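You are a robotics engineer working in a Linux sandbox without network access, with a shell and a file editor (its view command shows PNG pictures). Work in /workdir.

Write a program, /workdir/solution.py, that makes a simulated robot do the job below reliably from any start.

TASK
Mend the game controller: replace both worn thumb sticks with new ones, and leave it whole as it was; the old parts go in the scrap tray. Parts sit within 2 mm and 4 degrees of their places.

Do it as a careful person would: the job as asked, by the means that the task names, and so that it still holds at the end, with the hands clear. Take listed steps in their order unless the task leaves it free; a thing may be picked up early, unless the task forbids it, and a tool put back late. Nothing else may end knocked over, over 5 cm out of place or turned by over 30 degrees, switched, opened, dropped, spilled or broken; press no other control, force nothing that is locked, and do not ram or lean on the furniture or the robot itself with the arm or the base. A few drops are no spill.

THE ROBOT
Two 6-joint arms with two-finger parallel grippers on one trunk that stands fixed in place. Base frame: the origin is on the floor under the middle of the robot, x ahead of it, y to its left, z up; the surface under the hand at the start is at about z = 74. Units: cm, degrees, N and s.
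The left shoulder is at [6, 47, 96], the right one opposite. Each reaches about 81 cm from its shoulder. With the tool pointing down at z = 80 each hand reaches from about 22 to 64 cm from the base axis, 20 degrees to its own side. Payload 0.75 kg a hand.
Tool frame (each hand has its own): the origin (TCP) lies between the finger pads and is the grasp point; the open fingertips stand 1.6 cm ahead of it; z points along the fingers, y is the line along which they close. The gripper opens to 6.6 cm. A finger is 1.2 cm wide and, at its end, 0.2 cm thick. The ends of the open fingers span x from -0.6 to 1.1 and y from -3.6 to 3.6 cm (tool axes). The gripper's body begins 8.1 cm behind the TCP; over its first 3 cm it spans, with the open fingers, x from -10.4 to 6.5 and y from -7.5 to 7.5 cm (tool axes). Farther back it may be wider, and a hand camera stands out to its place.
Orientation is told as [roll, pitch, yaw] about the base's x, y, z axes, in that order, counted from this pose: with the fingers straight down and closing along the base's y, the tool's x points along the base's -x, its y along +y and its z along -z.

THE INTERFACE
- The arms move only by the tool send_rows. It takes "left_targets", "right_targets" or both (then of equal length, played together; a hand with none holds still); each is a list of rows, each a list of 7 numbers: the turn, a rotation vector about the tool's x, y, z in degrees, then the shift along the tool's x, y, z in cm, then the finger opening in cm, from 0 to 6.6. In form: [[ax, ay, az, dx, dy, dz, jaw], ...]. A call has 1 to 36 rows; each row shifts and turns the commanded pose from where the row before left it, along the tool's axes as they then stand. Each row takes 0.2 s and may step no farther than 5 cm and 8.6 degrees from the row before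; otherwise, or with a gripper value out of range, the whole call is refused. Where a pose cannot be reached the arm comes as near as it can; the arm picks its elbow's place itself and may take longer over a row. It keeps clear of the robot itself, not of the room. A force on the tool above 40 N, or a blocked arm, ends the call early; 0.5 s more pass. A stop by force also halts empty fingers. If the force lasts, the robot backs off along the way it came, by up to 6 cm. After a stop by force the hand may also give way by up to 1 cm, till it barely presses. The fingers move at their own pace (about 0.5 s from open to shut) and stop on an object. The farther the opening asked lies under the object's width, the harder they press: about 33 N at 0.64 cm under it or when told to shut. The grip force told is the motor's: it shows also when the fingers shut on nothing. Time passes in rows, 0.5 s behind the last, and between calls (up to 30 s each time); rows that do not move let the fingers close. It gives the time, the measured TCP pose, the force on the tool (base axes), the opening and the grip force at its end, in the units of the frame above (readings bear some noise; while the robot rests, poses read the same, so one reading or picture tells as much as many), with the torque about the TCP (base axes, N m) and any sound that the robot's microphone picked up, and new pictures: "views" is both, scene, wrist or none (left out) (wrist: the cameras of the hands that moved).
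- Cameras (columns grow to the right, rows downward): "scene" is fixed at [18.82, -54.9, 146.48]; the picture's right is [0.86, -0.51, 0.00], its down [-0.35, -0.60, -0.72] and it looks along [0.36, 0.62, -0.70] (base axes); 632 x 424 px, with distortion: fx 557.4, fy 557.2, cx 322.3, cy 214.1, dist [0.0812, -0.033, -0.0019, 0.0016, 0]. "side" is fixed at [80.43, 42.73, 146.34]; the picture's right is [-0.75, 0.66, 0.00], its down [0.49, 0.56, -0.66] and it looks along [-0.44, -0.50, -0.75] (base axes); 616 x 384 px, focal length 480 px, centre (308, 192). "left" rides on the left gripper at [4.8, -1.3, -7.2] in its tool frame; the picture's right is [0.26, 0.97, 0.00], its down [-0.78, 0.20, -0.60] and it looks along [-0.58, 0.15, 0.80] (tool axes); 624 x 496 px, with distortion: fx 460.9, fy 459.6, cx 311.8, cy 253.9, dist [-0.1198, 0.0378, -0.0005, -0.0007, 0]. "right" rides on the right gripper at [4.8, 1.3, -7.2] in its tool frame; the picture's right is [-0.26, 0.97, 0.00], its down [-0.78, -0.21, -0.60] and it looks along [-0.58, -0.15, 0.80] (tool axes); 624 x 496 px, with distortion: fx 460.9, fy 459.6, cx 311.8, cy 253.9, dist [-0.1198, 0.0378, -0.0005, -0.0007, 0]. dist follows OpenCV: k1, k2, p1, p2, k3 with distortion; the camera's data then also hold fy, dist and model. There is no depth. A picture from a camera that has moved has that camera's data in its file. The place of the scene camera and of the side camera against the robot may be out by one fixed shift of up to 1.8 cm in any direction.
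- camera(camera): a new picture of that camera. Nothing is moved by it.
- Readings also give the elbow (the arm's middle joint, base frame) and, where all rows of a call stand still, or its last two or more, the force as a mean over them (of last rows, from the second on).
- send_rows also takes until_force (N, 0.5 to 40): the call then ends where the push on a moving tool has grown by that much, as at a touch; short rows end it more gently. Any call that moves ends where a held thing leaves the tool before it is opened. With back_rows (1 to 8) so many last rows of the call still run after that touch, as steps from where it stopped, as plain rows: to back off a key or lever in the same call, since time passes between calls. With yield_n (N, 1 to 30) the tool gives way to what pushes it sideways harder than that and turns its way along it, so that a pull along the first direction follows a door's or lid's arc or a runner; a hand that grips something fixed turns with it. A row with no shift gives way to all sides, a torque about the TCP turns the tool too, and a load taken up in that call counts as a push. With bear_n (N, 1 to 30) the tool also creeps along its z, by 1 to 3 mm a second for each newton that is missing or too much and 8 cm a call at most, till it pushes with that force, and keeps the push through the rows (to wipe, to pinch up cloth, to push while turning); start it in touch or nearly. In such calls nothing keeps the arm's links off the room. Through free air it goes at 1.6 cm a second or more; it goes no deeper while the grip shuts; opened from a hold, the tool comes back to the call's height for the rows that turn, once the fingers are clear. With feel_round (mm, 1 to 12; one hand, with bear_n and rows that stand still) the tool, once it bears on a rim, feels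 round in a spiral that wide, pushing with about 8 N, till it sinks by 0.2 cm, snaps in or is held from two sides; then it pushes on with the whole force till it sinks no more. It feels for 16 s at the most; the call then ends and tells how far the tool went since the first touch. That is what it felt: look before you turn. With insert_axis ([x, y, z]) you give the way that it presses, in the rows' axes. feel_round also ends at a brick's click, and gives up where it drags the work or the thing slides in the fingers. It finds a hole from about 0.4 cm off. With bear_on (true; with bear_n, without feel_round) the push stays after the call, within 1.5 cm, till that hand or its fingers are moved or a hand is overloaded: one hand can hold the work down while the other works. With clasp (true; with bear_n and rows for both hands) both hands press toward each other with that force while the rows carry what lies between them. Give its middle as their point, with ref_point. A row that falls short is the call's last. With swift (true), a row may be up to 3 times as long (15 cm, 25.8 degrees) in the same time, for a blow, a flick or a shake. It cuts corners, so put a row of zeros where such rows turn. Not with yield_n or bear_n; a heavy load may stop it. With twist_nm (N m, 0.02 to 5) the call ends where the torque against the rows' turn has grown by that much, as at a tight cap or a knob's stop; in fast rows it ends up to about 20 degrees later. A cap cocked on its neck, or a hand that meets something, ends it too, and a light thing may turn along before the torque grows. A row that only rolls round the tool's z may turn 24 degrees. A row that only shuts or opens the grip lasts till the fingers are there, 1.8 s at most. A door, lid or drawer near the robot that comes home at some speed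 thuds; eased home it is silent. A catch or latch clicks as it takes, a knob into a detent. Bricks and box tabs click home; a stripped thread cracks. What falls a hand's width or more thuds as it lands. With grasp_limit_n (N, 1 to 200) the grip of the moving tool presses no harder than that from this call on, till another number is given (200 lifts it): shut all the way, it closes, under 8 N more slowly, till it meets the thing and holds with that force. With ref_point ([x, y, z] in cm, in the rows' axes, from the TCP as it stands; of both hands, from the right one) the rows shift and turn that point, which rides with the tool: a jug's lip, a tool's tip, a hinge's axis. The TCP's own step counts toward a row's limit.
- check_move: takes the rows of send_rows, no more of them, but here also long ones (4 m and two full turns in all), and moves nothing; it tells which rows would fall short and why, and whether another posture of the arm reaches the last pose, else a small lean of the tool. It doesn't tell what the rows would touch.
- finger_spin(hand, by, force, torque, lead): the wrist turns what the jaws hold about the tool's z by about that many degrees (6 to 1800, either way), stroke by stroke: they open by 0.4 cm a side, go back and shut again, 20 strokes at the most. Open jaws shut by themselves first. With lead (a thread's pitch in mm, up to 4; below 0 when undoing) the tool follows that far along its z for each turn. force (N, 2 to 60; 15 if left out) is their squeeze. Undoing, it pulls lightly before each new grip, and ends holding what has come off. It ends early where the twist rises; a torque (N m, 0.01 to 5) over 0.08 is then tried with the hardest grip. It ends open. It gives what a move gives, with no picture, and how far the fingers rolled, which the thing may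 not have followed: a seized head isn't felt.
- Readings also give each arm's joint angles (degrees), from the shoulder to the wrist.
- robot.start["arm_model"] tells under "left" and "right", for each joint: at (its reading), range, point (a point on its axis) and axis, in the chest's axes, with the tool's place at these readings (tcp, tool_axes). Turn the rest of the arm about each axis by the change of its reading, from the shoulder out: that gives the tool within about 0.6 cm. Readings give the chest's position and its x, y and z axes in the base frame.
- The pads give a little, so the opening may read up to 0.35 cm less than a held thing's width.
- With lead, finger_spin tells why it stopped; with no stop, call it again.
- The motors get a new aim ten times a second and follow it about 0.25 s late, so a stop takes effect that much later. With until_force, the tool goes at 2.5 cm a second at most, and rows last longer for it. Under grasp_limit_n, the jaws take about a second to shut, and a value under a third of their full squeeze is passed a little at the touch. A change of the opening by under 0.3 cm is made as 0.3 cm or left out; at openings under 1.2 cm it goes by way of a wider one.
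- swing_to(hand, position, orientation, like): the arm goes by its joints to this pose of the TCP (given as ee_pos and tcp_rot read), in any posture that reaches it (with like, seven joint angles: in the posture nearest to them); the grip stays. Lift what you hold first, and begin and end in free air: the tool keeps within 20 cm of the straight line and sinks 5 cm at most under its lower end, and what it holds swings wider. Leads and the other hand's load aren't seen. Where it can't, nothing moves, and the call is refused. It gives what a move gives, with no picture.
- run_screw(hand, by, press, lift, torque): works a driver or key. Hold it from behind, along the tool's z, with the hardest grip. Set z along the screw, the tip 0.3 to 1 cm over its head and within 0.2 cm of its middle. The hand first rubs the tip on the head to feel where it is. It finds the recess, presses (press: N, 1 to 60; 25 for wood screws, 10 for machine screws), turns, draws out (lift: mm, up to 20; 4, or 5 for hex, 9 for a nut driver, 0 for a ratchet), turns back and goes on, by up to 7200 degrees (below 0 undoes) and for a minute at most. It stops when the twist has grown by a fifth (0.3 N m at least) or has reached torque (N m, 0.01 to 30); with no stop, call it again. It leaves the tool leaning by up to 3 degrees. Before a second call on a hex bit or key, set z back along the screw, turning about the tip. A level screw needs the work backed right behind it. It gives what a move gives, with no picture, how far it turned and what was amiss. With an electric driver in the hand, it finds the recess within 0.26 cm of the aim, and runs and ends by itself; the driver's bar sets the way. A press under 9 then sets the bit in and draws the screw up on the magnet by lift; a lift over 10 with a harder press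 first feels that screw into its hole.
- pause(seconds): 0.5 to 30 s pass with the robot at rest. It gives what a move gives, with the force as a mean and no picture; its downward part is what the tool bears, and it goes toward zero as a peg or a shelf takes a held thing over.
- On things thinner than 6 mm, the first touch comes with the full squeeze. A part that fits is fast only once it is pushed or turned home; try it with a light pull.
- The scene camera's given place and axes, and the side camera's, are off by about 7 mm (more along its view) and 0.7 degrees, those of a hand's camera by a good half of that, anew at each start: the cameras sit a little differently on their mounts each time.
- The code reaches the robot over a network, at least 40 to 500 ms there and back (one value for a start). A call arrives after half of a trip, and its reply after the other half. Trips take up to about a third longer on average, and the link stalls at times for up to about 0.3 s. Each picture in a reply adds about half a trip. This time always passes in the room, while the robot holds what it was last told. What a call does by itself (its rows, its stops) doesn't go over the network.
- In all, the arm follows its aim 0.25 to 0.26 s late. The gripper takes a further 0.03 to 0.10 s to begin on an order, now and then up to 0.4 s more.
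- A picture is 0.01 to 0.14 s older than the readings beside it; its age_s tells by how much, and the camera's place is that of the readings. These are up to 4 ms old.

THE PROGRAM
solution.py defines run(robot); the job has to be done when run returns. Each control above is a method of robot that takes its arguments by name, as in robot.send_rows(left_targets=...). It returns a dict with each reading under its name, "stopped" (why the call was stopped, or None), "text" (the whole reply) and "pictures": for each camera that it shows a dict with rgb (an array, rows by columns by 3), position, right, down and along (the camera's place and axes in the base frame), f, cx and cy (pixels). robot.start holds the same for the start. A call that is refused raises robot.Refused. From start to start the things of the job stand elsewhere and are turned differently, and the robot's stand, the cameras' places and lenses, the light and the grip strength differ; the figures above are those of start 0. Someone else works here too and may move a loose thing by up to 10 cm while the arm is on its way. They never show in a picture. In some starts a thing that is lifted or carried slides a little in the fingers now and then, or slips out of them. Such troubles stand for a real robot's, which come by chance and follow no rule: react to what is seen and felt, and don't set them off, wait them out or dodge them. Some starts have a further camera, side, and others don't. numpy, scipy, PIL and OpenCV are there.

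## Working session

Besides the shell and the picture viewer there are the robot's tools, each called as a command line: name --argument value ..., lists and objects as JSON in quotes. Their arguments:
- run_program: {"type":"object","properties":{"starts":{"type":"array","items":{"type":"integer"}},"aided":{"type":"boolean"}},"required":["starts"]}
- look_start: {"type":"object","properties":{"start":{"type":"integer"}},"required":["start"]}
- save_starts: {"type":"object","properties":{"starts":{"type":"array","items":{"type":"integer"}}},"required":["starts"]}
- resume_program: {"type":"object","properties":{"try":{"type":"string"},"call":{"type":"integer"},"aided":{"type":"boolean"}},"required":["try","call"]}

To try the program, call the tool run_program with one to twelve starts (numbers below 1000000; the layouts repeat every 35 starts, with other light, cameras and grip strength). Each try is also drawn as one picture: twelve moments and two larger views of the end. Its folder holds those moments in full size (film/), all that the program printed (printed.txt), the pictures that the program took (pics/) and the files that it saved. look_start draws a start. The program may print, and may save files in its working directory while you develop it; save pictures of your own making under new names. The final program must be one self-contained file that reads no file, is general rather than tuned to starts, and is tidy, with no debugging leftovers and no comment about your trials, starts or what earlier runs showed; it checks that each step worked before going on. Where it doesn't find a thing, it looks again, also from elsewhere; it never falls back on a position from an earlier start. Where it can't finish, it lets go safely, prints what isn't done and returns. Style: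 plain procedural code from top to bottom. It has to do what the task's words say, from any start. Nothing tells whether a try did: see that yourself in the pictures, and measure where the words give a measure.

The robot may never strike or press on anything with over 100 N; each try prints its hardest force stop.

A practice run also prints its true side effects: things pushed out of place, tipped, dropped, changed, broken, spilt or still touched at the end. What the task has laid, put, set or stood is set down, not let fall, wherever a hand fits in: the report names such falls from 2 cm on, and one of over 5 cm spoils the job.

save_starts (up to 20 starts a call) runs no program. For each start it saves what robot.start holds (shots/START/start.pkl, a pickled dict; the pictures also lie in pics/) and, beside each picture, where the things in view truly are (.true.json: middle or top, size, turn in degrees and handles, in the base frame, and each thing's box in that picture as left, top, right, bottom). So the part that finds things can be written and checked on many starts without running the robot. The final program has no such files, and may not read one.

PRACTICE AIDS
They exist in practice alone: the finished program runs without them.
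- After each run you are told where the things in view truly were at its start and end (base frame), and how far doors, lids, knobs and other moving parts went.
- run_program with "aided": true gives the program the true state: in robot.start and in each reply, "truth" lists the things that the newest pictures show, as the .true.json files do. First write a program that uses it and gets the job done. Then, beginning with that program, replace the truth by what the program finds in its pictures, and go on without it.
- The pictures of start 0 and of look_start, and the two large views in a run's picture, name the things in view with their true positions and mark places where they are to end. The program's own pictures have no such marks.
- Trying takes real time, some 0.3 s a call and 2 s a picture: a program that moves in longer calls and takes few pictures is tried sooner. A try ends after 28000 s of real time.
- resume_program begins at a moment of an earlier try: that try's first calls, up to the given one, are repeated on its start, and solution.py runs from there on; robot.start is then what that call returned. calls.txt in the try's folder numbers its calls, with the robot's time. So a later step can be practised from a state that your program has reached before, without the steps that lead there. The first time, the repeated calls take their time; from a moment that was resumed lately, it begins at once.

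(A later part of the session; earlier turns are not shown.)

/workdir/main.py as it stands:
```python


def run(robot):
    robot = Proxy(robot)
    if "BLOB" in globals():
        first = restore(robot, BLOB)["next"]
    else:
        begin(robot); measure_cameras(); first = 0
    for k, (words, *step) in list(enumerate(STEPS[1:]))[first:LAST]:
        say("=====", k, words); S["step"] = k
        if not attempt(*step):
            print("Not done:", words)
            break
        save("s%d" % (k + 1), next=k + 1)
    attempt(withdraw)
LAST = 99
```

```bash
cd /workdir; for s in 140 141 144 146; do echo "#### $s"; grep -n "MISHAP\|TOPPLE\|FALLEN\|SHIFT\|TROUBLE\|GRASPED\|TRUTH new.* 1[0-9][0-9] \[\|see#.* new" runs/061_start$s/log.txt | sed -n '/MISHAP/,$p' | grep -v " 0/0 " | cut -c1-175; done | cut -d: -f2- > /tmp/o.txt; sed -n '/#### 144/,$p' /tmp/o.txt;  sed '/#### 144/,$d' /tmp/o.txt | grep -v see#
```

```text
#### 144
===== MISHAP new 1
  see#36 l new 146/162 (50.47 9.21 74.23 | -0.6 -1.0 yaw 105.4) hand in it (0.10 0.06 5.82 | -24.7 -0.1 yaw 89.0)
  see#37 l new 95/152 (50.33 9.28 74.43 | -0.2 1.1 yaw -164.3) hand in it (0.14 -0.09 5.62 | 0.9 26.6 yaw -1.0)
  see#38 l new 137/149 (50.34 9.29 74.22 | -1.4 -1.7 yaw 105.3) hand in it (-0.38 0.09 3.32 | -24.9 -0.5 yaw 89.1)
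  see#39 l new 98/151 (50.21 9.36 74.31 | -0.2 1.0 yaw -164.5) hand in it (0.11 0.37 3.24 | 1.3 27.1 yaw -0.8)
   GRASPED new 1 1.73 (0.06 -0.09 0.87 | -25.2 -0.2 yaw 90.0)
  see#40 l new 87/93 (50.35 9.36 74.18 | -1.3 -2.0 yaw 105.3) hand in it (-0.00 -0.07 0.91 | -24.9 -0.1 yaw 90.0)
TOPPLE new 1 left (44.00 -3.50 74.00 | -0.0 0.0 yaw 60.0) -3.042771799932033
   TRUTH new thumb stick [40.6, -3.0, 75.1] 75.0 100 [73.7, 76.5]
TROUBLE toppled on purpose
   TRUTH new thumb stick [40.6, -3.0, 75.1] 75.0 100 [73.7, 76.5]
  see#41 l new 169/170 (39.48 -11.45 73.84 | -0.1 0.1 yaw 148.7) hand in it (8.82 -15.71 29.34 | 32.8 17.9 yaw -71.0)
   FALLEN new 0.82 (41.94 -3.38 75.51 | -24.7 -97.7 yaw 167.6)
   TRUTH new thumb stick [40.6, -3.0, 75.1] 75.0 100 [73.7, 76.5]
SHIFT new 1 right (0.35 0.00 0.25 | -0.0 -90.8 yaw 180.0) (41.94 -3.38 75.51 | -24.7 -97.7 yaw 167.6) -> (42.50 -5.00 75.51 | 100.8 -0.0 yaw -90.0) 0.5
  see#42 r new 73/109 83/115 (41.51 -4.09 75.09 | -26.7 -93.4 yaw 167.5) hand in it (-4.95 -0.80 -0.02 | -3.0 -86.1 yaw -179.7)
  see#43 r new 79/113 89/121 (41.58 -3.81 75.37 | -25.3 -90.2 yaw 165.8) hand in it (-1.44 0.29 0.23 | 3.1 -87.1 yaw -178.2)
   GRASPED new 1 2.5 (0.49 -0.06 0.34 | 0.2 -90.5 yaw -180.0)
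  see#44 r new 74/112 79/115 (41.68 -3.72 75.58 | -24.7 -91.7 yaw 164.5) hand in it (0.69 0.06 0.44 | 3.2 -91.8 yaw -178.6)
  see#45 r new 83/122 79/111 (42.19 -4.77 76.85 | 100.7 0.6 yaw -89.7) hand in it (0.69 0.06 0.43 | 3.5 -91.8 yaw -178.5)
  see#46 l new 150/151 (39.51 -11.42 73.96 | -0.2 0.2 yaw 148.7) hand in it (9.15 -14.35 27.99 | 31.6 16.2 yaw -69.4)
   FALLEN new 0.85 (42.55 -4.70 74.86 | 100.7 6.0 yaw -87.0)
   TRUTH new thumb stick [42.3, -5.6, 75.1] -179.0 100 [73.7, 76.5]
SHIFT new 1 right (0.32 0.00 0.11 | -0.0 -65.9 yaw 0.0) (42.55 -4.70 74.86 | 100.7 6.0 yaw -87.0) -> (32.00 -9.50 74.86 | -0.0 30.9 yaw 0.0) 0.25306304650964595
  see#47 r new 0/94 1/97 (44.36 -3.24 74.79 | 101.5 -1.1 yaw -91.1) hand in it (-5.22 -1.60 0.25 | -2.4 -66.3 yaw 2.2)
  see#48 r new 17/116 21/115 (39.61 -1.76 75.04 | 95.8 34.6 yaw -75.2) hand in it (-5.65 1.56 2.60 | 17.8 -65.7 yaw -2.2)
  see#49 r new 25/123 28/122 (39.59 -1.64 75.76 | 102.3 14.0 yaw -84.2) hand in it (-4.85 2.61 2.25 | 5.6 -68.0 yaw 0.1)
  see#50 r new 0/64 1/66 (45.40 -2.44 74.19 | 100.1 -14.8 yaw -98.8) hand in it (-6.03 -2.33 1.29 | -8.1 -66.3 yaw 5.7)
TROUBLE the new 1 is not where it was
   TRUTH new thumb stick [46.4, -11.1, 75.1] -178.0 100 [73.7, 76.5]
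  see#51 l new 143/143 (39.57 -11.36 73.98 | -0.2 0.2 yaw 148.7) hand in it (9.49 -14.23 27.78 | 31.3 16.0 yaw -69.7)
   FALLEN new 0.00 (0.00 0.00 0.00 | -0.0 0.0 yaw 0.0)
   TRUTH new thumb stick [46.4, -11.1, 75.1] -178.0 100 [73.7, 76.5]
  see#52 l new 170/170 (39.45 -11.44 73.90 | -0.2 0.3 yaw 148.5) hand in it (9.43 -13.58 27.83 | 32.5 18.8 yaw -70.2)
   FALLEN new 0.95 (46.75 -10.06 75.21 | 100.6 7.2 yaw -84.0)
   TRUTH new thumb stick [46.4, -11.1, 75.1] -178.0 100 [73.7, 76.5]
SHIFT new 1 right (0.32 0.00 0.11 | -0.0 -65.8 yaw 0.0) (46.75 -10.06 75.21 | 100.6 7.2 yaw -84.0) -> (32.00 -9.50 75.21 | -0.0 30.8 yaw 0.0) 0.5
  see#53 r new 82/110 96/115 (47.35 -10.38 76.15 | 99.9 0.5 yaw -89.6) hand in it (-3.42 -0.90 -1.15 | -1.4 -65.1 yaw 2.5)
  see#54 r new 67/105 70/100 (47.37 -10.39 76.14 | 99.1 0.2 yaw -89.6) hand in it (-1.64 -0.16 -0.25 | -0.6 -65.1 yaw -0.6)
   GRASPED new 1 2.5 (0.44 0.03 0.14 | -0.1 -65.9 yaw -0.2)
  see#55 r new 75/95 84/99 (47.40 -10.39 76.35 | 100.0 0.7 yaw -88.1) hand in it (0.64 -0.01 0.18 | -1.3 -66.7 yaw -1.6)
  see#56 r new 61/95 92/115 (32.47 -9.45 77.02 | 0.7 33.8 yaw -0.8) hand in it (0.41 0.01 0.37 | -0.4 -69.9 yaw -0.2)
  see#57 r new 156/165 (38.75 -10.79 75.00 | -0.1 0.5 yaw 147.0) hand in it (3.43 7.86 27.05 | -23.7 -22.0 yaw 133.1)
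   FALLEN new 0.87 (31.47 -7.37 73.97 | -4.0 1.6 yaw 2.1)
===== MISHAP new 2
  see#58 r new 127/137 (39.66 -11.48 75.04 | -0.1 1.0 yaw 144.8) hand in it (1.59 0.32 5.83 | -21.0 -13.4 yaw 122.2)
  see#59 r new 73/124 (39.77 -11.27 76.14 | 0.7 0.5 yaw -125.1) hand in it (0.46 -1.54 4.74 | -13.4 20.0 yaw 32.0)
  see#60 r new 151/152 (39.81 -11.48 74.97 | -0.2 1.1 yaw 144.6) hand in it (0.30 0.16 3.05 | -21.3 -12.5 yaw 120.2)
  see#61 r new 71/131 (39.82 -11.48 74.94 | -0.2 0.9 yaw -118.5) hand in it (0.12 -0.31 3.07 | -10.0 22.6 yaw 23.3)
   GRASPED new 2 1.7 (-0.01 -0.07 0.94 | -21.8 -12.6 yaw 120.1)
  see#62 r new 85/86 (39.88 -11.43 74.94 | -0.0 0.7 yaw 144.4) hand in it (0.01 0.01 0.97 | -21.4 -12.9 yaw 120.2)
TOPPLE new 2 right (45.50 -2.00 75.00 | -0.0 0.0 yaw 150.0) 1.8356189510694922
   TRUTH new thumb stick [45.4, -0.6, 75.1] 133.0 100 [73.7, 76.5]
TROUBLE toppled on purpose
   TRUTH new thumb stick [45.4, -0.6, 75.1] 133.0 100 [73.7, 76.5]
  see#63 l new 110/121 (31.45 -9.41 72.04 | 0.0 -0.0 yaw 3.6) hand in it (13.78 18.61 29.77 | -34.3 5.2 yaw 75.2)
   FALLEN new 0.82 (46.43 -0.01 75.16 | 70.7 -71.8 yaw -133.9)
   TRUTH new thumb stick [45.4, -0.6, 75.1] 133.0 100 [73.7, 76.5]
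SHIFT new 2 right (0.32 0.00 0.11 | -0.0 -65.8 yaw 0.0) (46.43 -0.01 75.16 | 70.7 -71.8 yaw -133.9) -> (41.00 -6.50 75.16 | -15.4 -26.7 yaw 150.0) 0.39557277240139044
  see#64 r new 71/87 73/90 (46.94 -1.13 75.83 | 64.2 -74.0 yaw -140.4) hand in it (-3.96 -1.69 -0.88 | 0.6 -63.0 yaw 4.4)
  see#65 r new 86/109 69/99 (47.00 -0.99 75.71 | 63.9 -73.1 yaw -138.2) hand in it (-2.14 0.07 -0.28 | -2.0 -64.5 yaw -1.6)
   GRASPED new 2 2.5 (0.28 -0.01 0.15 | -0.1 -65.8 yaw -0.1)
  see#66 r new 71/97 76/99 (47.04 -0.94 75.63 | 64.3 -74.1 yaw -138.1) hand in it (0.19 -0.01 0.20 | -0.7 -66.8 yaw -0.4)
  see#67 r new 70/96 70/102 (41.13 -6.38 76.17 | -15.0 -26.4 yaw 148.1) hand in it (0.12 0.01 0.20 | 2.1 -65.8 yaw 1.6)
  see#68 r new 142/172 (31.07 -7.48 73.65 | -0.4 0.1 yaw 3.5) hand in it (9.51 -5.87 28.47 | 32.3 3.3 yaw -82.8)
   FALLEN new 0.97 (40.60 -6.25 75.43 | -0.7 1.3 yaw 62.6)
#### 146
===== MISHAP new 1
  see#37 l new 132/135 (45.69 30.90 73.91 | 0.1 -0.2 yaw 162.7) hand in it (-1.94 -0.52 6.38 | -21.0 13.0 yaw 58.9)
  see#38 l new 114/158 (45.76 30.80 74.05 | -1.7 -1.0 yaw -107.7) hand in it (-0.45 1.98 6.21 | 11.6 22.5 yaw -31.1)
  see#39 l new 136/146 (45.56 31.16 73.94 | 0.3 -0.6 yaw 163.1) hand in it (-0.17 0.33 3.34 | -21.4 12.6 yaw 59.3)
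  see#40 l new 80/131 (45.43 31.09 74.07 | -1.3 1.3 yaw -106.6) hand in it (0.35 0.19 3.20 | 14.0 23.4 yaw -31.0)
   GRASPED new 1 1.69 (-0.19 0.20 1.12 | -21.5 13.0 yaw 59.4)
  see#41 l new 86/91 (45.78 30.96 73.92 | -0.0 -1.4 yaw 162.2) hand in it (0.07 0.08 1.14 | -21.7 11.8 yaw 60.1)
TOPPLE new 1 left (42.50 23.50 74.00 | -0.0 0.0 yaw -60.0) 1.076108922332491
   TRUTH new thumb stick [46.3, 18.6, 75.1] -119.0 103 [73.6, 76.7]
TROUBLE toppled on purpose
   TRUTH new thumb stick [46.3, 18.6, 75.1] -119.0 103 [73.6, 76.7]
  see#42 l new 153/153 (29.68 36.15 74.35 | 0.0 -0.1 yaw 46.1) hand in it (5.63 -15.37 27.62 | -17.5 26.7 yaw 34.1)
   FALLEN new 0.84 (48.32 19.74 75.72 | 91.6 -42.6 yaw -114.0)
   TRUTH new thumb stick [46.3, 18.6, 75.1] -119.0 103 [73.6, 76.7]
SHIFT new 1 left (0.32 0.00 0.11 | -0.0 -66.0 yaw 0.0) (48.32 19.74 75.72 | 91.6 -42.6 yaw -114.0) -> (32.00 7.00 75.72 | -0.0 -31.0 yaw 180.0) 0.5
  see#43 l new 62/99 61/102 (46.66 19.75 74.80 | 92.1 -44.9 yaw -121.7) hand in it (-5.18 1.09 -1.81 | 7.4 -66.8 yaw 7.4)
  see#44 l new 89/111 90/115 (46.32 19.99 74.73 | 93.8 -42.8 yaw -114.5) hand in it (-2.02 0.42 -0.32 | -5.4 -66.0 yaw -6.6)
   GRASPED new 1 2.28 (0.25 0.16 0.02 | 0.2 -65.9 yaw 0.5)
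  see#45 l new 84/110 87/107 (46.44 19.95 74.98 | 96.7 -42.5 yaw -105.8) hand in it (0.49 -0.04 0.11 | -8.5 -67.8 yaw -7.6)
  see#46 l new 83/109 85/107 (32.31 7.13 75.58 | 0.6 -31.2 yaw -179.6) hand in it (0.49 -0.06 0.10 | -8.9 -67.4 yaw -7.8)
  see#47 l new 148/149 (27.46 37.32 74.75 | 0.2 0.1 yaw 45.3) hand in it (-14.10 -20.25 27.91 | -19.0 26.2 yaw 33.9)
   FALLEN new 0.99 (31.61 7.52 74.86 | 1.1 1.3 yaw -6.7)
===== MISHAP new 2
  see#48 l new 11/117 (29.59 37.21 74.64 | 0.3 0.1 yaw 46.3) hand in it (-1.73 1.33 6.73 | -12.6 21.6 yaw 28.4)
  see#49 l new 12/108 (29.90 37.66 73.15 | 0.2 0.1 yaw 144.3) hand in it (1.55 2.09 8.22 | 23.0 9.4 yaw -69.6)
  see#50 l new 44/105 (30.03 38.13 74.51 | 0.3 0.1 yaw 47.8) hand in it (-2.67 1.08 6.87 | -11.9 21.9 yaw 26.9)
  see#51 l new 75/86 (30.40 37.55 75.85 | 0.3 -0.1 yaw 137.9) hand in it (1.74 2.48 5.53 | 22.1 11.8 yaw -63.2)
TROUBLE the new 2 is turned otherwise than it seemed
  see#52 l new 94/152 (30.43 37.41 74.48 | 0.6 1.3 yaw 137.6) hand in it (0.25 -0.15 7.33 | 21.0 14.2 yaw -60.0)
  see#53 l new 137/144 (30.56 37.45 74.59 | 1.4 -0.7 yaw -131.9) hand in it (-0.29 -0.19 7.22 | 13.1 -22.9 yaw -150.0)
TROUBLE the new 2 is turned otherwise than it seemed
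#### 140
===== MISHAP new 1
NO TOPPLE
===== MISHAP new 2
   GRASPED new 2 1.67 (-0.04 -0.06 1.03 | -0.3 -24.8 yaw -179.8)
TOPPLE new 2 left (44.00 -3.50 74.00 | -0.0 0.0 yaw -30.0) -5.942914683996275
TROUBLE toppled on purpose
   FALLEN new 0.85 (43.81 -3.21 73.62 | -3.3 4.0 yaw 72.1)
#### 141
===== MISHAP new 1
TROUBLE the new 1 is not where it was
   GRASPED new 1 1.7 (-0.17 -0.09 0.96 | 21.3 12.9 yaw -59.9)
TOPPLE new 1 left (50.00 4.00 74.00 | -0.0 0.0 yaw 150.0) 0.8382308941311847
TROUBLE toppled on purpose
   FALLEN new 0.79 (51.56 6.29 73.45 | 2.4 1.4 yaw 22.6)
===== MISHAP new 2
   GRASPED new 2 1.68 (-0.04 0.01 1.02 | -0.1 25.1 yaw -0.0)
TOPPLE new 2 left (47.00 2.50 75.58 | -0.0 0.0 yaw 90.0) 2.595854482775826
TROUBLE toppled on purpose
   FALLEN new 0.96 (49.03 4.68 75.44 | -0.7 0.1 yaw 47.6)
```

```bash
cd /workdir && ls && cat fin.sh mk.sh && wc -l src/*.py
```

```text
ba.py
dev.py
dev.sh
dev_sol.py
dv.py
e1.py
e10.py
e11.py
e12.py
e13.py
e14.py
e2.py
e20.py
e3.py
e4.py
e5.py
e6.py
e7.py
e8.py
e9.py
endv.py
fin.sh
final_v1.py
final_v2.py
hold.pkl
lay.py
lg.sh
lib11.py
log.txt
m2.py
m224.py
m3.py
m4.py
m5.py
m6.py
main.py
main_job.py
md.py
mg.py
mh.py
mk.sh
mk2.py
mont.py
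mot0.py
mt.py
o0.txt
o1.txt
off.py
pics
pv.py
rows0.pkl
rows1.pkl
runs
shots
sm.py
solution.py
src
src_v1
src_v2
src_v3
src_v4
src_v5
src_v6
start0
sub.py
summ.py
t1.py
t10.py
t11.py
t12.py
t13.py
t14.py
t15.py
t16.py
t17.py
t18.py
t19.py
t2.py
t20.py
t21.py
t22.py
t23.py
t24.py
t25.py
t26.py
t27.py
t28.py
t29.py
t3.py
t30.py
t31.py
t32.py
t33.py
t34.py
t4.py
t40.py
t41.py
t42.py
t43.py
t5.py
t50.py
t51.py
t52.py
t53.py
t54.py
t55.py
t56.py
t57.py
t58.py
t59.py
t6.py
t7.py
t8.py
t9.py
tmp8.pkl
v
v.txt
vis0.py
worn.pkl
#!/bin/bash
# clean build
cd /workdir
cat src/[a-y]_*.py | grep -v '#DEV' > solution.py
python3 -c "import solution" && python3 -m pyflakes solution.py 2>/dev/null; wc -l solution.py
#!/bin/bash
# mk.sh main.py [state.pkl] : dev build
cd /workdir
cat src/[a-y]_*.py src/z_dev.py $1 > solution.py
if [ -n "$2" ]; then python3 - "$2" >> solution.py <<'P'
import sys,pickle,base64
s,k=pickle.load(open(sys.argv[1],'rb'));s.pop('log',None)
print('BLOB=%r'%base64.b64encode(pickle.dumps((s,k))))
P
fi
python3 -c "import solution"
  167 src/a_geo.py
  164 src/b_vis.py
  115 src/c_parts.py
  156 src/d_mot.py
  214 src/e_look.py
  177 src/f_plan.py
  397 src/g_act.py
  346 src/h_job.py
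   76 src/z_dev.py
 1812 total
```

```bash
cd /workdir && cat src/a_geo.py src/b_vis.py
```

```text
"""Replace both thumb sticks of the game controller.

The left hand works while the right hand holds the controller by a handle. Every part is
found by fitting its edges in the hand cameras. A hand's pose is that of the point between
its fingertips, with z up along the hand and y along the closing line. Units: cm, degrees, N.
"""
from functools import cache

import cv2
import numpy as np
from numpy.linalg import inv, norm

TABLE = 74.0
HANDS = ("left", "right")
SHOULDER = {"left": np.array([6.0, 47, 96]), "right": np.array([6.0, -47, 96])}
S = {}


class Trouble(Exception):
    """A step could not be done."""


# ---------------------------------------------------------------- geometry

def turn(vector):
    return cv2.Rodrigues(np.radians(np.array(vector, float)))[0]


def rotvec(R):
    return np.degrees(cv2.Rodrigues(R[:3, :3])[0][:, 0])


def frame(R=np.eye(3), p=(0, 0, 0)):
    T = np.eye(4)
    T[:3, :3], T[:3, 3] = R, p
    return T


def pose(x=0.0, y=0.0, z=0.0, yaw=0.0, pitch=0.0, roll=0.0):
    """A positive pitch leans the z axis toward the pose's own +x."""
    return frame(turn([0, 0, yaw]) @ turn([roll, 0, 0]) @ turn([0, pitch, 0]), (x, y, z))


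def carry(T, points):
    return np.asarray(points, float) @ T[:3, :3].T + T[:3, 3]


def gap(A, B):
    """Turn and shift from A to B, in base axes."""
    return np.r_[rotvec(B[:3, :3] @ A[:3, :3].T), B[:3, 3] - A[:3, 3]]


def moved(A, d):
    return frame(turn(d[:3]) @ A[:3, :3], A[:3, 3] + d[3:])


def raised(A, dz):
    return pose(z=dz) @ A


def above(G, dz):
    """A hand's pose raised by dz, but drawn back along the hand if it leans toward its camera, which then keeps the place in view."""
    return G @ frame(p=dz * np.minimum(G[2, :3], (0, 1, 1)))


def wrap(angle):
    return (angle + 180) % 360 - 180


def lean_to(v):
    """The level rotation vector that takes the vertical to v."""
    axis = np.array([-v[1], v[0], 0])
    return axis / max(norm(axis), 1e-9) * np.degrees(np.arctan2(norm(axis), v[2]))


def lean_of(T):
    return lean_to(T[:3, 2])


def tilt_of(T):
    return np.degrees(np.arctan2(norm(T[:2, 2]), T[2, 2]))


def toppled(T):
    return tilt_of(T) > 60


def yaw_of(T):
    R = turn(-lean_of(T)) @ T[:3, :3]
    return np.degrees(np.arctan2(R[1, 0], R[0, 0]))


def level(T, z):
    return pose(T[0, 3], T[1, 3], z, yaw_of(T))


def apart(A, B):
    return norm(A[:2, 3] - B[:2, 3])


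def twisted(A, B):
    return abs(wrap(yaw_of(A) - yaw_of(B)))


TIP = frame(np.diag([-1.0, 1, -1]), (0.36, 0, 1.55))


# ---------------------------------------------------------------- reach and room

def posture(hand, G):
    """The arm at a hand pose: the span from shoulder to wrist, the six joint angles, and how
    the hand turns and shifts for one degree of each joint."""
    v = carry(G, (0.36, 0, 21.55)) - SHOULDER[hand]
    span = norm(v)
    up, out = np.array([0, 0, 1.0]), v * (1, 1, 0) / norm(v[:2])
    side = np.array([-out[1], out[0], 0])
    upper, fore = 30.6, 30.0
    rise = np.arccos(min((span ** 2 + upper ** 2 - fore ** 2) / (2 * span * upper), 1)) + np.arcsin(v[2] / span)
    elbow = upper * (np.cos(rise) * out + np.sin(rise) * up)
    forearm = (v - elbow) / norm(v - elbow)
    R = np.array([forearm[2] * out - (forearm @ out) * up, side, forearm]) @ G[:3, :3] @ TIP[:3, :3]
    roll = np.arctan2(R[1, 2], R[0, 2])
    R = turn([0, 0, -np.degrees(roll)]) @ R
    angles = np.degrees([np.arctan2(v[1], v[0]), -rise, rise - np.arcsin(forearm[2]),
                         roll, np.arctan2(R[0, 2], R[2, 2]), np.arctan2(R[1, 0], R[1, 1])])
    axes = np.array([up, side, side, forearm, turn(forearm * angles[3]) @ side, -G[:3, 2]])
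    levers = G[:3, 3] - SHOULDER[hand] - [0 * v, 0 * v, elbow, v, v, v]
    return span, angles, np.c_[axes, np.radians(np.cross(axes, levers))].T


def box(x0, x1, y0, y1, z0, z1):
    return np.array([[x0, y0, z0], [x1, y1, z1]], float)


def finger_boxes(jaw):
    boxes = []
    cuts = (-0.05, 0.4, 0.9, 1.5, 2.2, 3.2, 4.5, 6.5, 9.6)
    for z0, z1 in zip(cuts, cuts[1:]):
        half, inner, outer = min(0.5 + 0.34 * z1, 3), jaw / 2 + 0.09 * min(z0, 5), jaw / 2 + 0.22 + 0.4 * z1
        boxes += [box(-half, half, inner, outer, z0, z1), box(-half, half, -outer, -inner, z0, z1)]
    return boxes


def hand_boxes(jaw):
    return [box(-2.4, 3.1, -7.5, 7.5, 9.6, 12.8), box(-6.2, -2.4, -2.4, 2.4, 7.8, 11.3),
            box(3, 10.8, -2.5, 2.5, 11.5, 16), box(-3, 3.7, -3.3, 3.3, 12.8, 25), *finger_boxes(jaw)]


def box_points(boxes, step=2.0):
    grids = [np.meshgrid(*[np.linspace(a, b, int((b - a) / step) + 2) for a, b in B.T]) for B in boxes]
    return np.concatenate([np.stack(g, -1).reshape(-1, 3) for g in grids])


@cache
def hand_points(jaw):
    return box_points(hand_boxes(jaw))


def clearance(points, obstacles):
    """Least distance, up to 4, from the points to a list of (pose, box); negative inside."""
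    least, points = 4.0, points.T.copy()
    for T, B in obstacles:
        local = T[:3, :3].T @ (points - T[:3, 3:])
        d = np.maximum(B[0, :, None] - local, local - B[1, :, None])
        if d.max(0).min() < least:
            least = min(least, np.min(norm(np.maximum(d, 0), axis=0) + np.minimum(d.max(0), 0)))
    return least


# ---------------------------------------------------------------- edge models
# An edge point is a row: place (3), direction (3), colour weights (3), facing (1). Across
# the edge, from its left to its right seen from above, the weighted log colour rises; with no
# weights, it changes in any way.
# Facing 1 shows only where that wall faces the camera, -1 only where it does not.

BRIGHTER, CHANGING = np.ones(3) / 3, np.zeros(3)


def outline(x, y, z, length, width, radius, colour, facing=0, step=0.2):
    rows = []
    a, b = length / 2 - radius, width / 2 - radius
    for k, (sx, sy) in enumerate(((1, 1), (-1, 1), (-1, -1), (1, -1))):
        n = round(radius * np.pi / 2 / step)
        for t in (k + (np.arange(n) + 0.5) / max(n, 1)) * np.pi / 2:
            rows.append([sx * a + radius * np.cos(t), sy * b + radius * np.sin(t), -np.sin(t), np.cos(t)])
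        nx, ny = ((0, 1), (-1, 0), (0, -1), (1, 0))[k]
        half = b if nx else a
        n = round(2 * half / step)
        for t in ((np.arange(n) + 0.5) / max(n, 1) * 2 - 1) * half:
            rows.append([nx * length / 2 + abs(ny) * t, ny * width / 2 + abs(nx) * t, -ny, nx])
    return np.array([[x + u, y + v, z, du, dv, 0, *colour, facing] for u, v, du, dv in rows])


def circle(x, y, z, radius, colour, facing=0, step=0.2):
    return outline(x, y, z, 2 * radius, 2 * radius, radius, colour, facing, step)


def segment(a, b, n, colour=BRIGHTER):
    a, b = np.array(a, float), np.array(b, float)
    return np.array([[*(a + t * (b - a)), *((b - a) / norm(b - a)), *colour, 0] for t in (np.arange(n) + 0.5) / n])


def finger_edges(jaw):
    g = jaw / 2
    one = np.r_[segment((-0.4, g, 0), (0.4, g, 0), 10),
                segment((0.545, g + 0.014, 0.15), (1.522, g + 0.282, 3), 24),
                segment((-0.905, g + 1.054, 2), (-0.514, g + 0.246, 0.1), 20)]
    return np.r_[one, one * [1, -1, 1, -1, 1, -1, 1, 1, 1, 1]]


# ---------------------------------------------------------------- pictures

def camera_pose(picture):
    u, _, v = np.linalg.svd(np.c_[picture["right"], picture["down"], picture["along"]])
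    return frame(u @ v, picture["position"])


def project(picture, points):
    z = np.maximum(points[..., 2], 0.3)
    x, y = points[..., 0] / z, points[..., 1] / z
    k1, k2, p1, p2, k3 = picture.get("dist", np.zeros(5))
    r2 = np.minimum(x * x + y * y, 1.5)
    g = 1 + r2 * (k1 + r2 * (k2 + r2 * k3))
    u = x * g + 2 * p1 * x * y + p2 * (r2 + 2 * x * x)
    v = y * g + p1 * (r2 + 2 * y * y) + 2 * p2 * x * y
    return np.stack([picture["f"] * u + picture["cx"], picture.get("fy", picture["f"]) * v + picture["cy"]], -1)


def sample(image, uv):
    uv = uv.astype(np.float32)
    return cv2.remap(image, uv[..., 0], uv[..., 1], cv2.INTER_LINEAR, borderMode=cv2.BORDER_REPLICATE)


def log_image(picture):
    if "log" not in picture:
        picture["log"] = np.log(cv2.GaussianBlur(picture["rgb"].astype(np.float32), (0, 0), 0.8) + 25)
    return picture["log"]


def gradients(picture, blur):
    if blur not in picture:
        image = cv2.GaussianBlur(log_image(picture), (0, 0), blur)
        picture[blur] = [cv2.Sobel(image, -1, *d, scale=blur / 8) for d in ((1, 0), (0, 1))]
    return picture[blur]


def inside(picture, uv, margin=4):
    height, width = picture["rgb"].shape[:2]
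    return np.all((uv > margin) & (uv < [width - 1 - margin, height - 1 - margin]), -1)


def hidden(points, solids):
    """Which points (camera axes) lie behind one of the (pose, box) solids."""
    result = np.zeros(len(points), bool)
    for T, B in solids:
        eye = inv(T)[:3, 3]
        ray = carry(inv(T), points) - eye
        t = (B[:, None] - eye) / np.where(abs(ray) < 1e-9, 1e-9, ray)
        enter, leave = t.min(0).max(1), t.max(0).min(1)
        result |= (enter < leave) & (enter > 0) & (enter < 0.995) & (leave < 0.999)
    return result


def showing(picture, T, edges, solids):
    """The edge points that the camera can see, the part standing at T in its axes."""
    outward = np.c_[edges[:, 4], -edges[:, 3]]
    faces = np.sum((inv(T)[:2, 3] - edges[:, :2]) * outward, 1)
    points = carry(T, edges[:, :3])
    return (faces * edges[:, 9] >= 0) & inside(picture, project(picture, points)) & ~hidden(points, solids)


def edge_pixels(picture, poses, edges):
    """Pixel and pixel direction of each edge point, for each of the poses."""
    points = np.einsum("kij,nj->kni", poses[:, :3, :3], edges[:, :3]) + poses[:, None, :3, 3]
    uv = project(picture, points)
    along = project(picture, points + 0.01 * np.einsum("kij,nj->kni", poses[:, :3, :3], edges[:, 3:6])) - uv
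    return uv, along / (norm(along, axis=2, keepdims=True) + 1e-12)


def weighed(change, edges):
    """Changes of colour, with the edge points on the last axis but one, as each point weighs them."""
    rise, free = np.einsum("...nc,nc->...n", change, edges[:, 6:9]), ~edges[:, 6:9].any(1)
    rise[..., free] = 0.8 * norm(change[..., free, :], axis=-1)
    return rise


def edge_scores(picture, poses, edges, blur):
    """How well the picture's gradients agree with the edges, for each of the poses."""
    uv, along = edge_pixels(picture, np.array(poses), edges)
    gx, gy = (sample(image, uv) for image in gradients(picture, blur))
    across = weighed(gy * along[..., :1] - gx * along[..., 1:], edges)
    stray = abs(weighed(gx * along[..., :1] + gy * along[..., 1:], edges))
    return np.mean(np.clip((across - stray) / 0.1, -0.3, 1) * inside(picture, uv), 1)


def nearest_edges(picture, T, edges, radius):
    """Search across each edge point. Gives the pixel found, the normal and whether it was found."""
    uv, along = (a[0] for a in edge_pixels(picture, T[None], edges))
    normal = np.c_[-along[:, 1], along[:, 0]]
    s = np.arange(-radius - 2, radius + 3.0)
    profile = sum(sample(log_image(picture), uv + s[:, None, None] * normal + o * along) for o in (-1.2, 0, 1.2)) / 3
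    slope = weighed((profile[2:] - profile[:-2]) / 2, edges).T
    before, middle, after = slope[:, :-2], slope[:, 1:-1], slope[:, 2:]
    peak = (middle >= before) & (middle > after) & (middle > 0.02)
    worth = peak * np.sqrt(abs(middle)) * np.exp(-0.5 * (s[2:-2] / radius) ** 2)
    best = np.arange(len(edges)), worth.argmax(1)
    bend = np.minimum(before[best] - 2 * middle[best] + after[best], -1e-9)
    offset = s[2:-2][best[1]] + np.clip(0.5 * (before[best] - after[best]) / bend, -1, 1)
    return uv + offset[:, None] * normal, normal, worth.max(1) > 0


def fit(picture, T, edges, solids=(), own=(), radii=(10, 6, 4, 3), spread=(8, 8, 8, 3, 3, 3)):
    """Refine a part's pose in camera axes. Gives the pose, the points that fit and the points in view."""
    start, prior, good, count = T, np.diag(1 / np.array(spread, float) ** 2), 0, 0
    steps = [frame(turn(d[:3]), d[3:]) for d in 1e-4 * np.eye(6)]
    for radius in radii:
        seen = edges[showing(picture, T, edges, [*solids, *((T, B) for B in own)])]
        count = len(seen)
        if count < 8:
            return T, 0, count
        pixel, normal, found = nearest_edges(picture, T, seen, radius)
        for scale in np.maximum(radius / np.arange(1, 5), 0.6):
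            miss = [np.sum((project(picture, carry(T @ D, seen[:, :3])) - pixel) * normal, 1)
                    for D in (np.eye(4), *steps)]
            J = (np.array(miss[1:]) - miss[0]).T / 1e-4
            weight = found / (1 + (miss[0] / scale) ** 2) ** 2
            pull = prior @ gap(np.eye(4), inv(start) @ T)
            d = -np.linalg.solve(J.T @ (J * weight[:, None]) + prior, J.T @ (weight * miss[0]) + pull)
            T = T @ frame(turn(d[:3]), d[3:])
        good = int(np.sum(found & (abs(miss[0]) < 1.2)))
    return T, good, count
```

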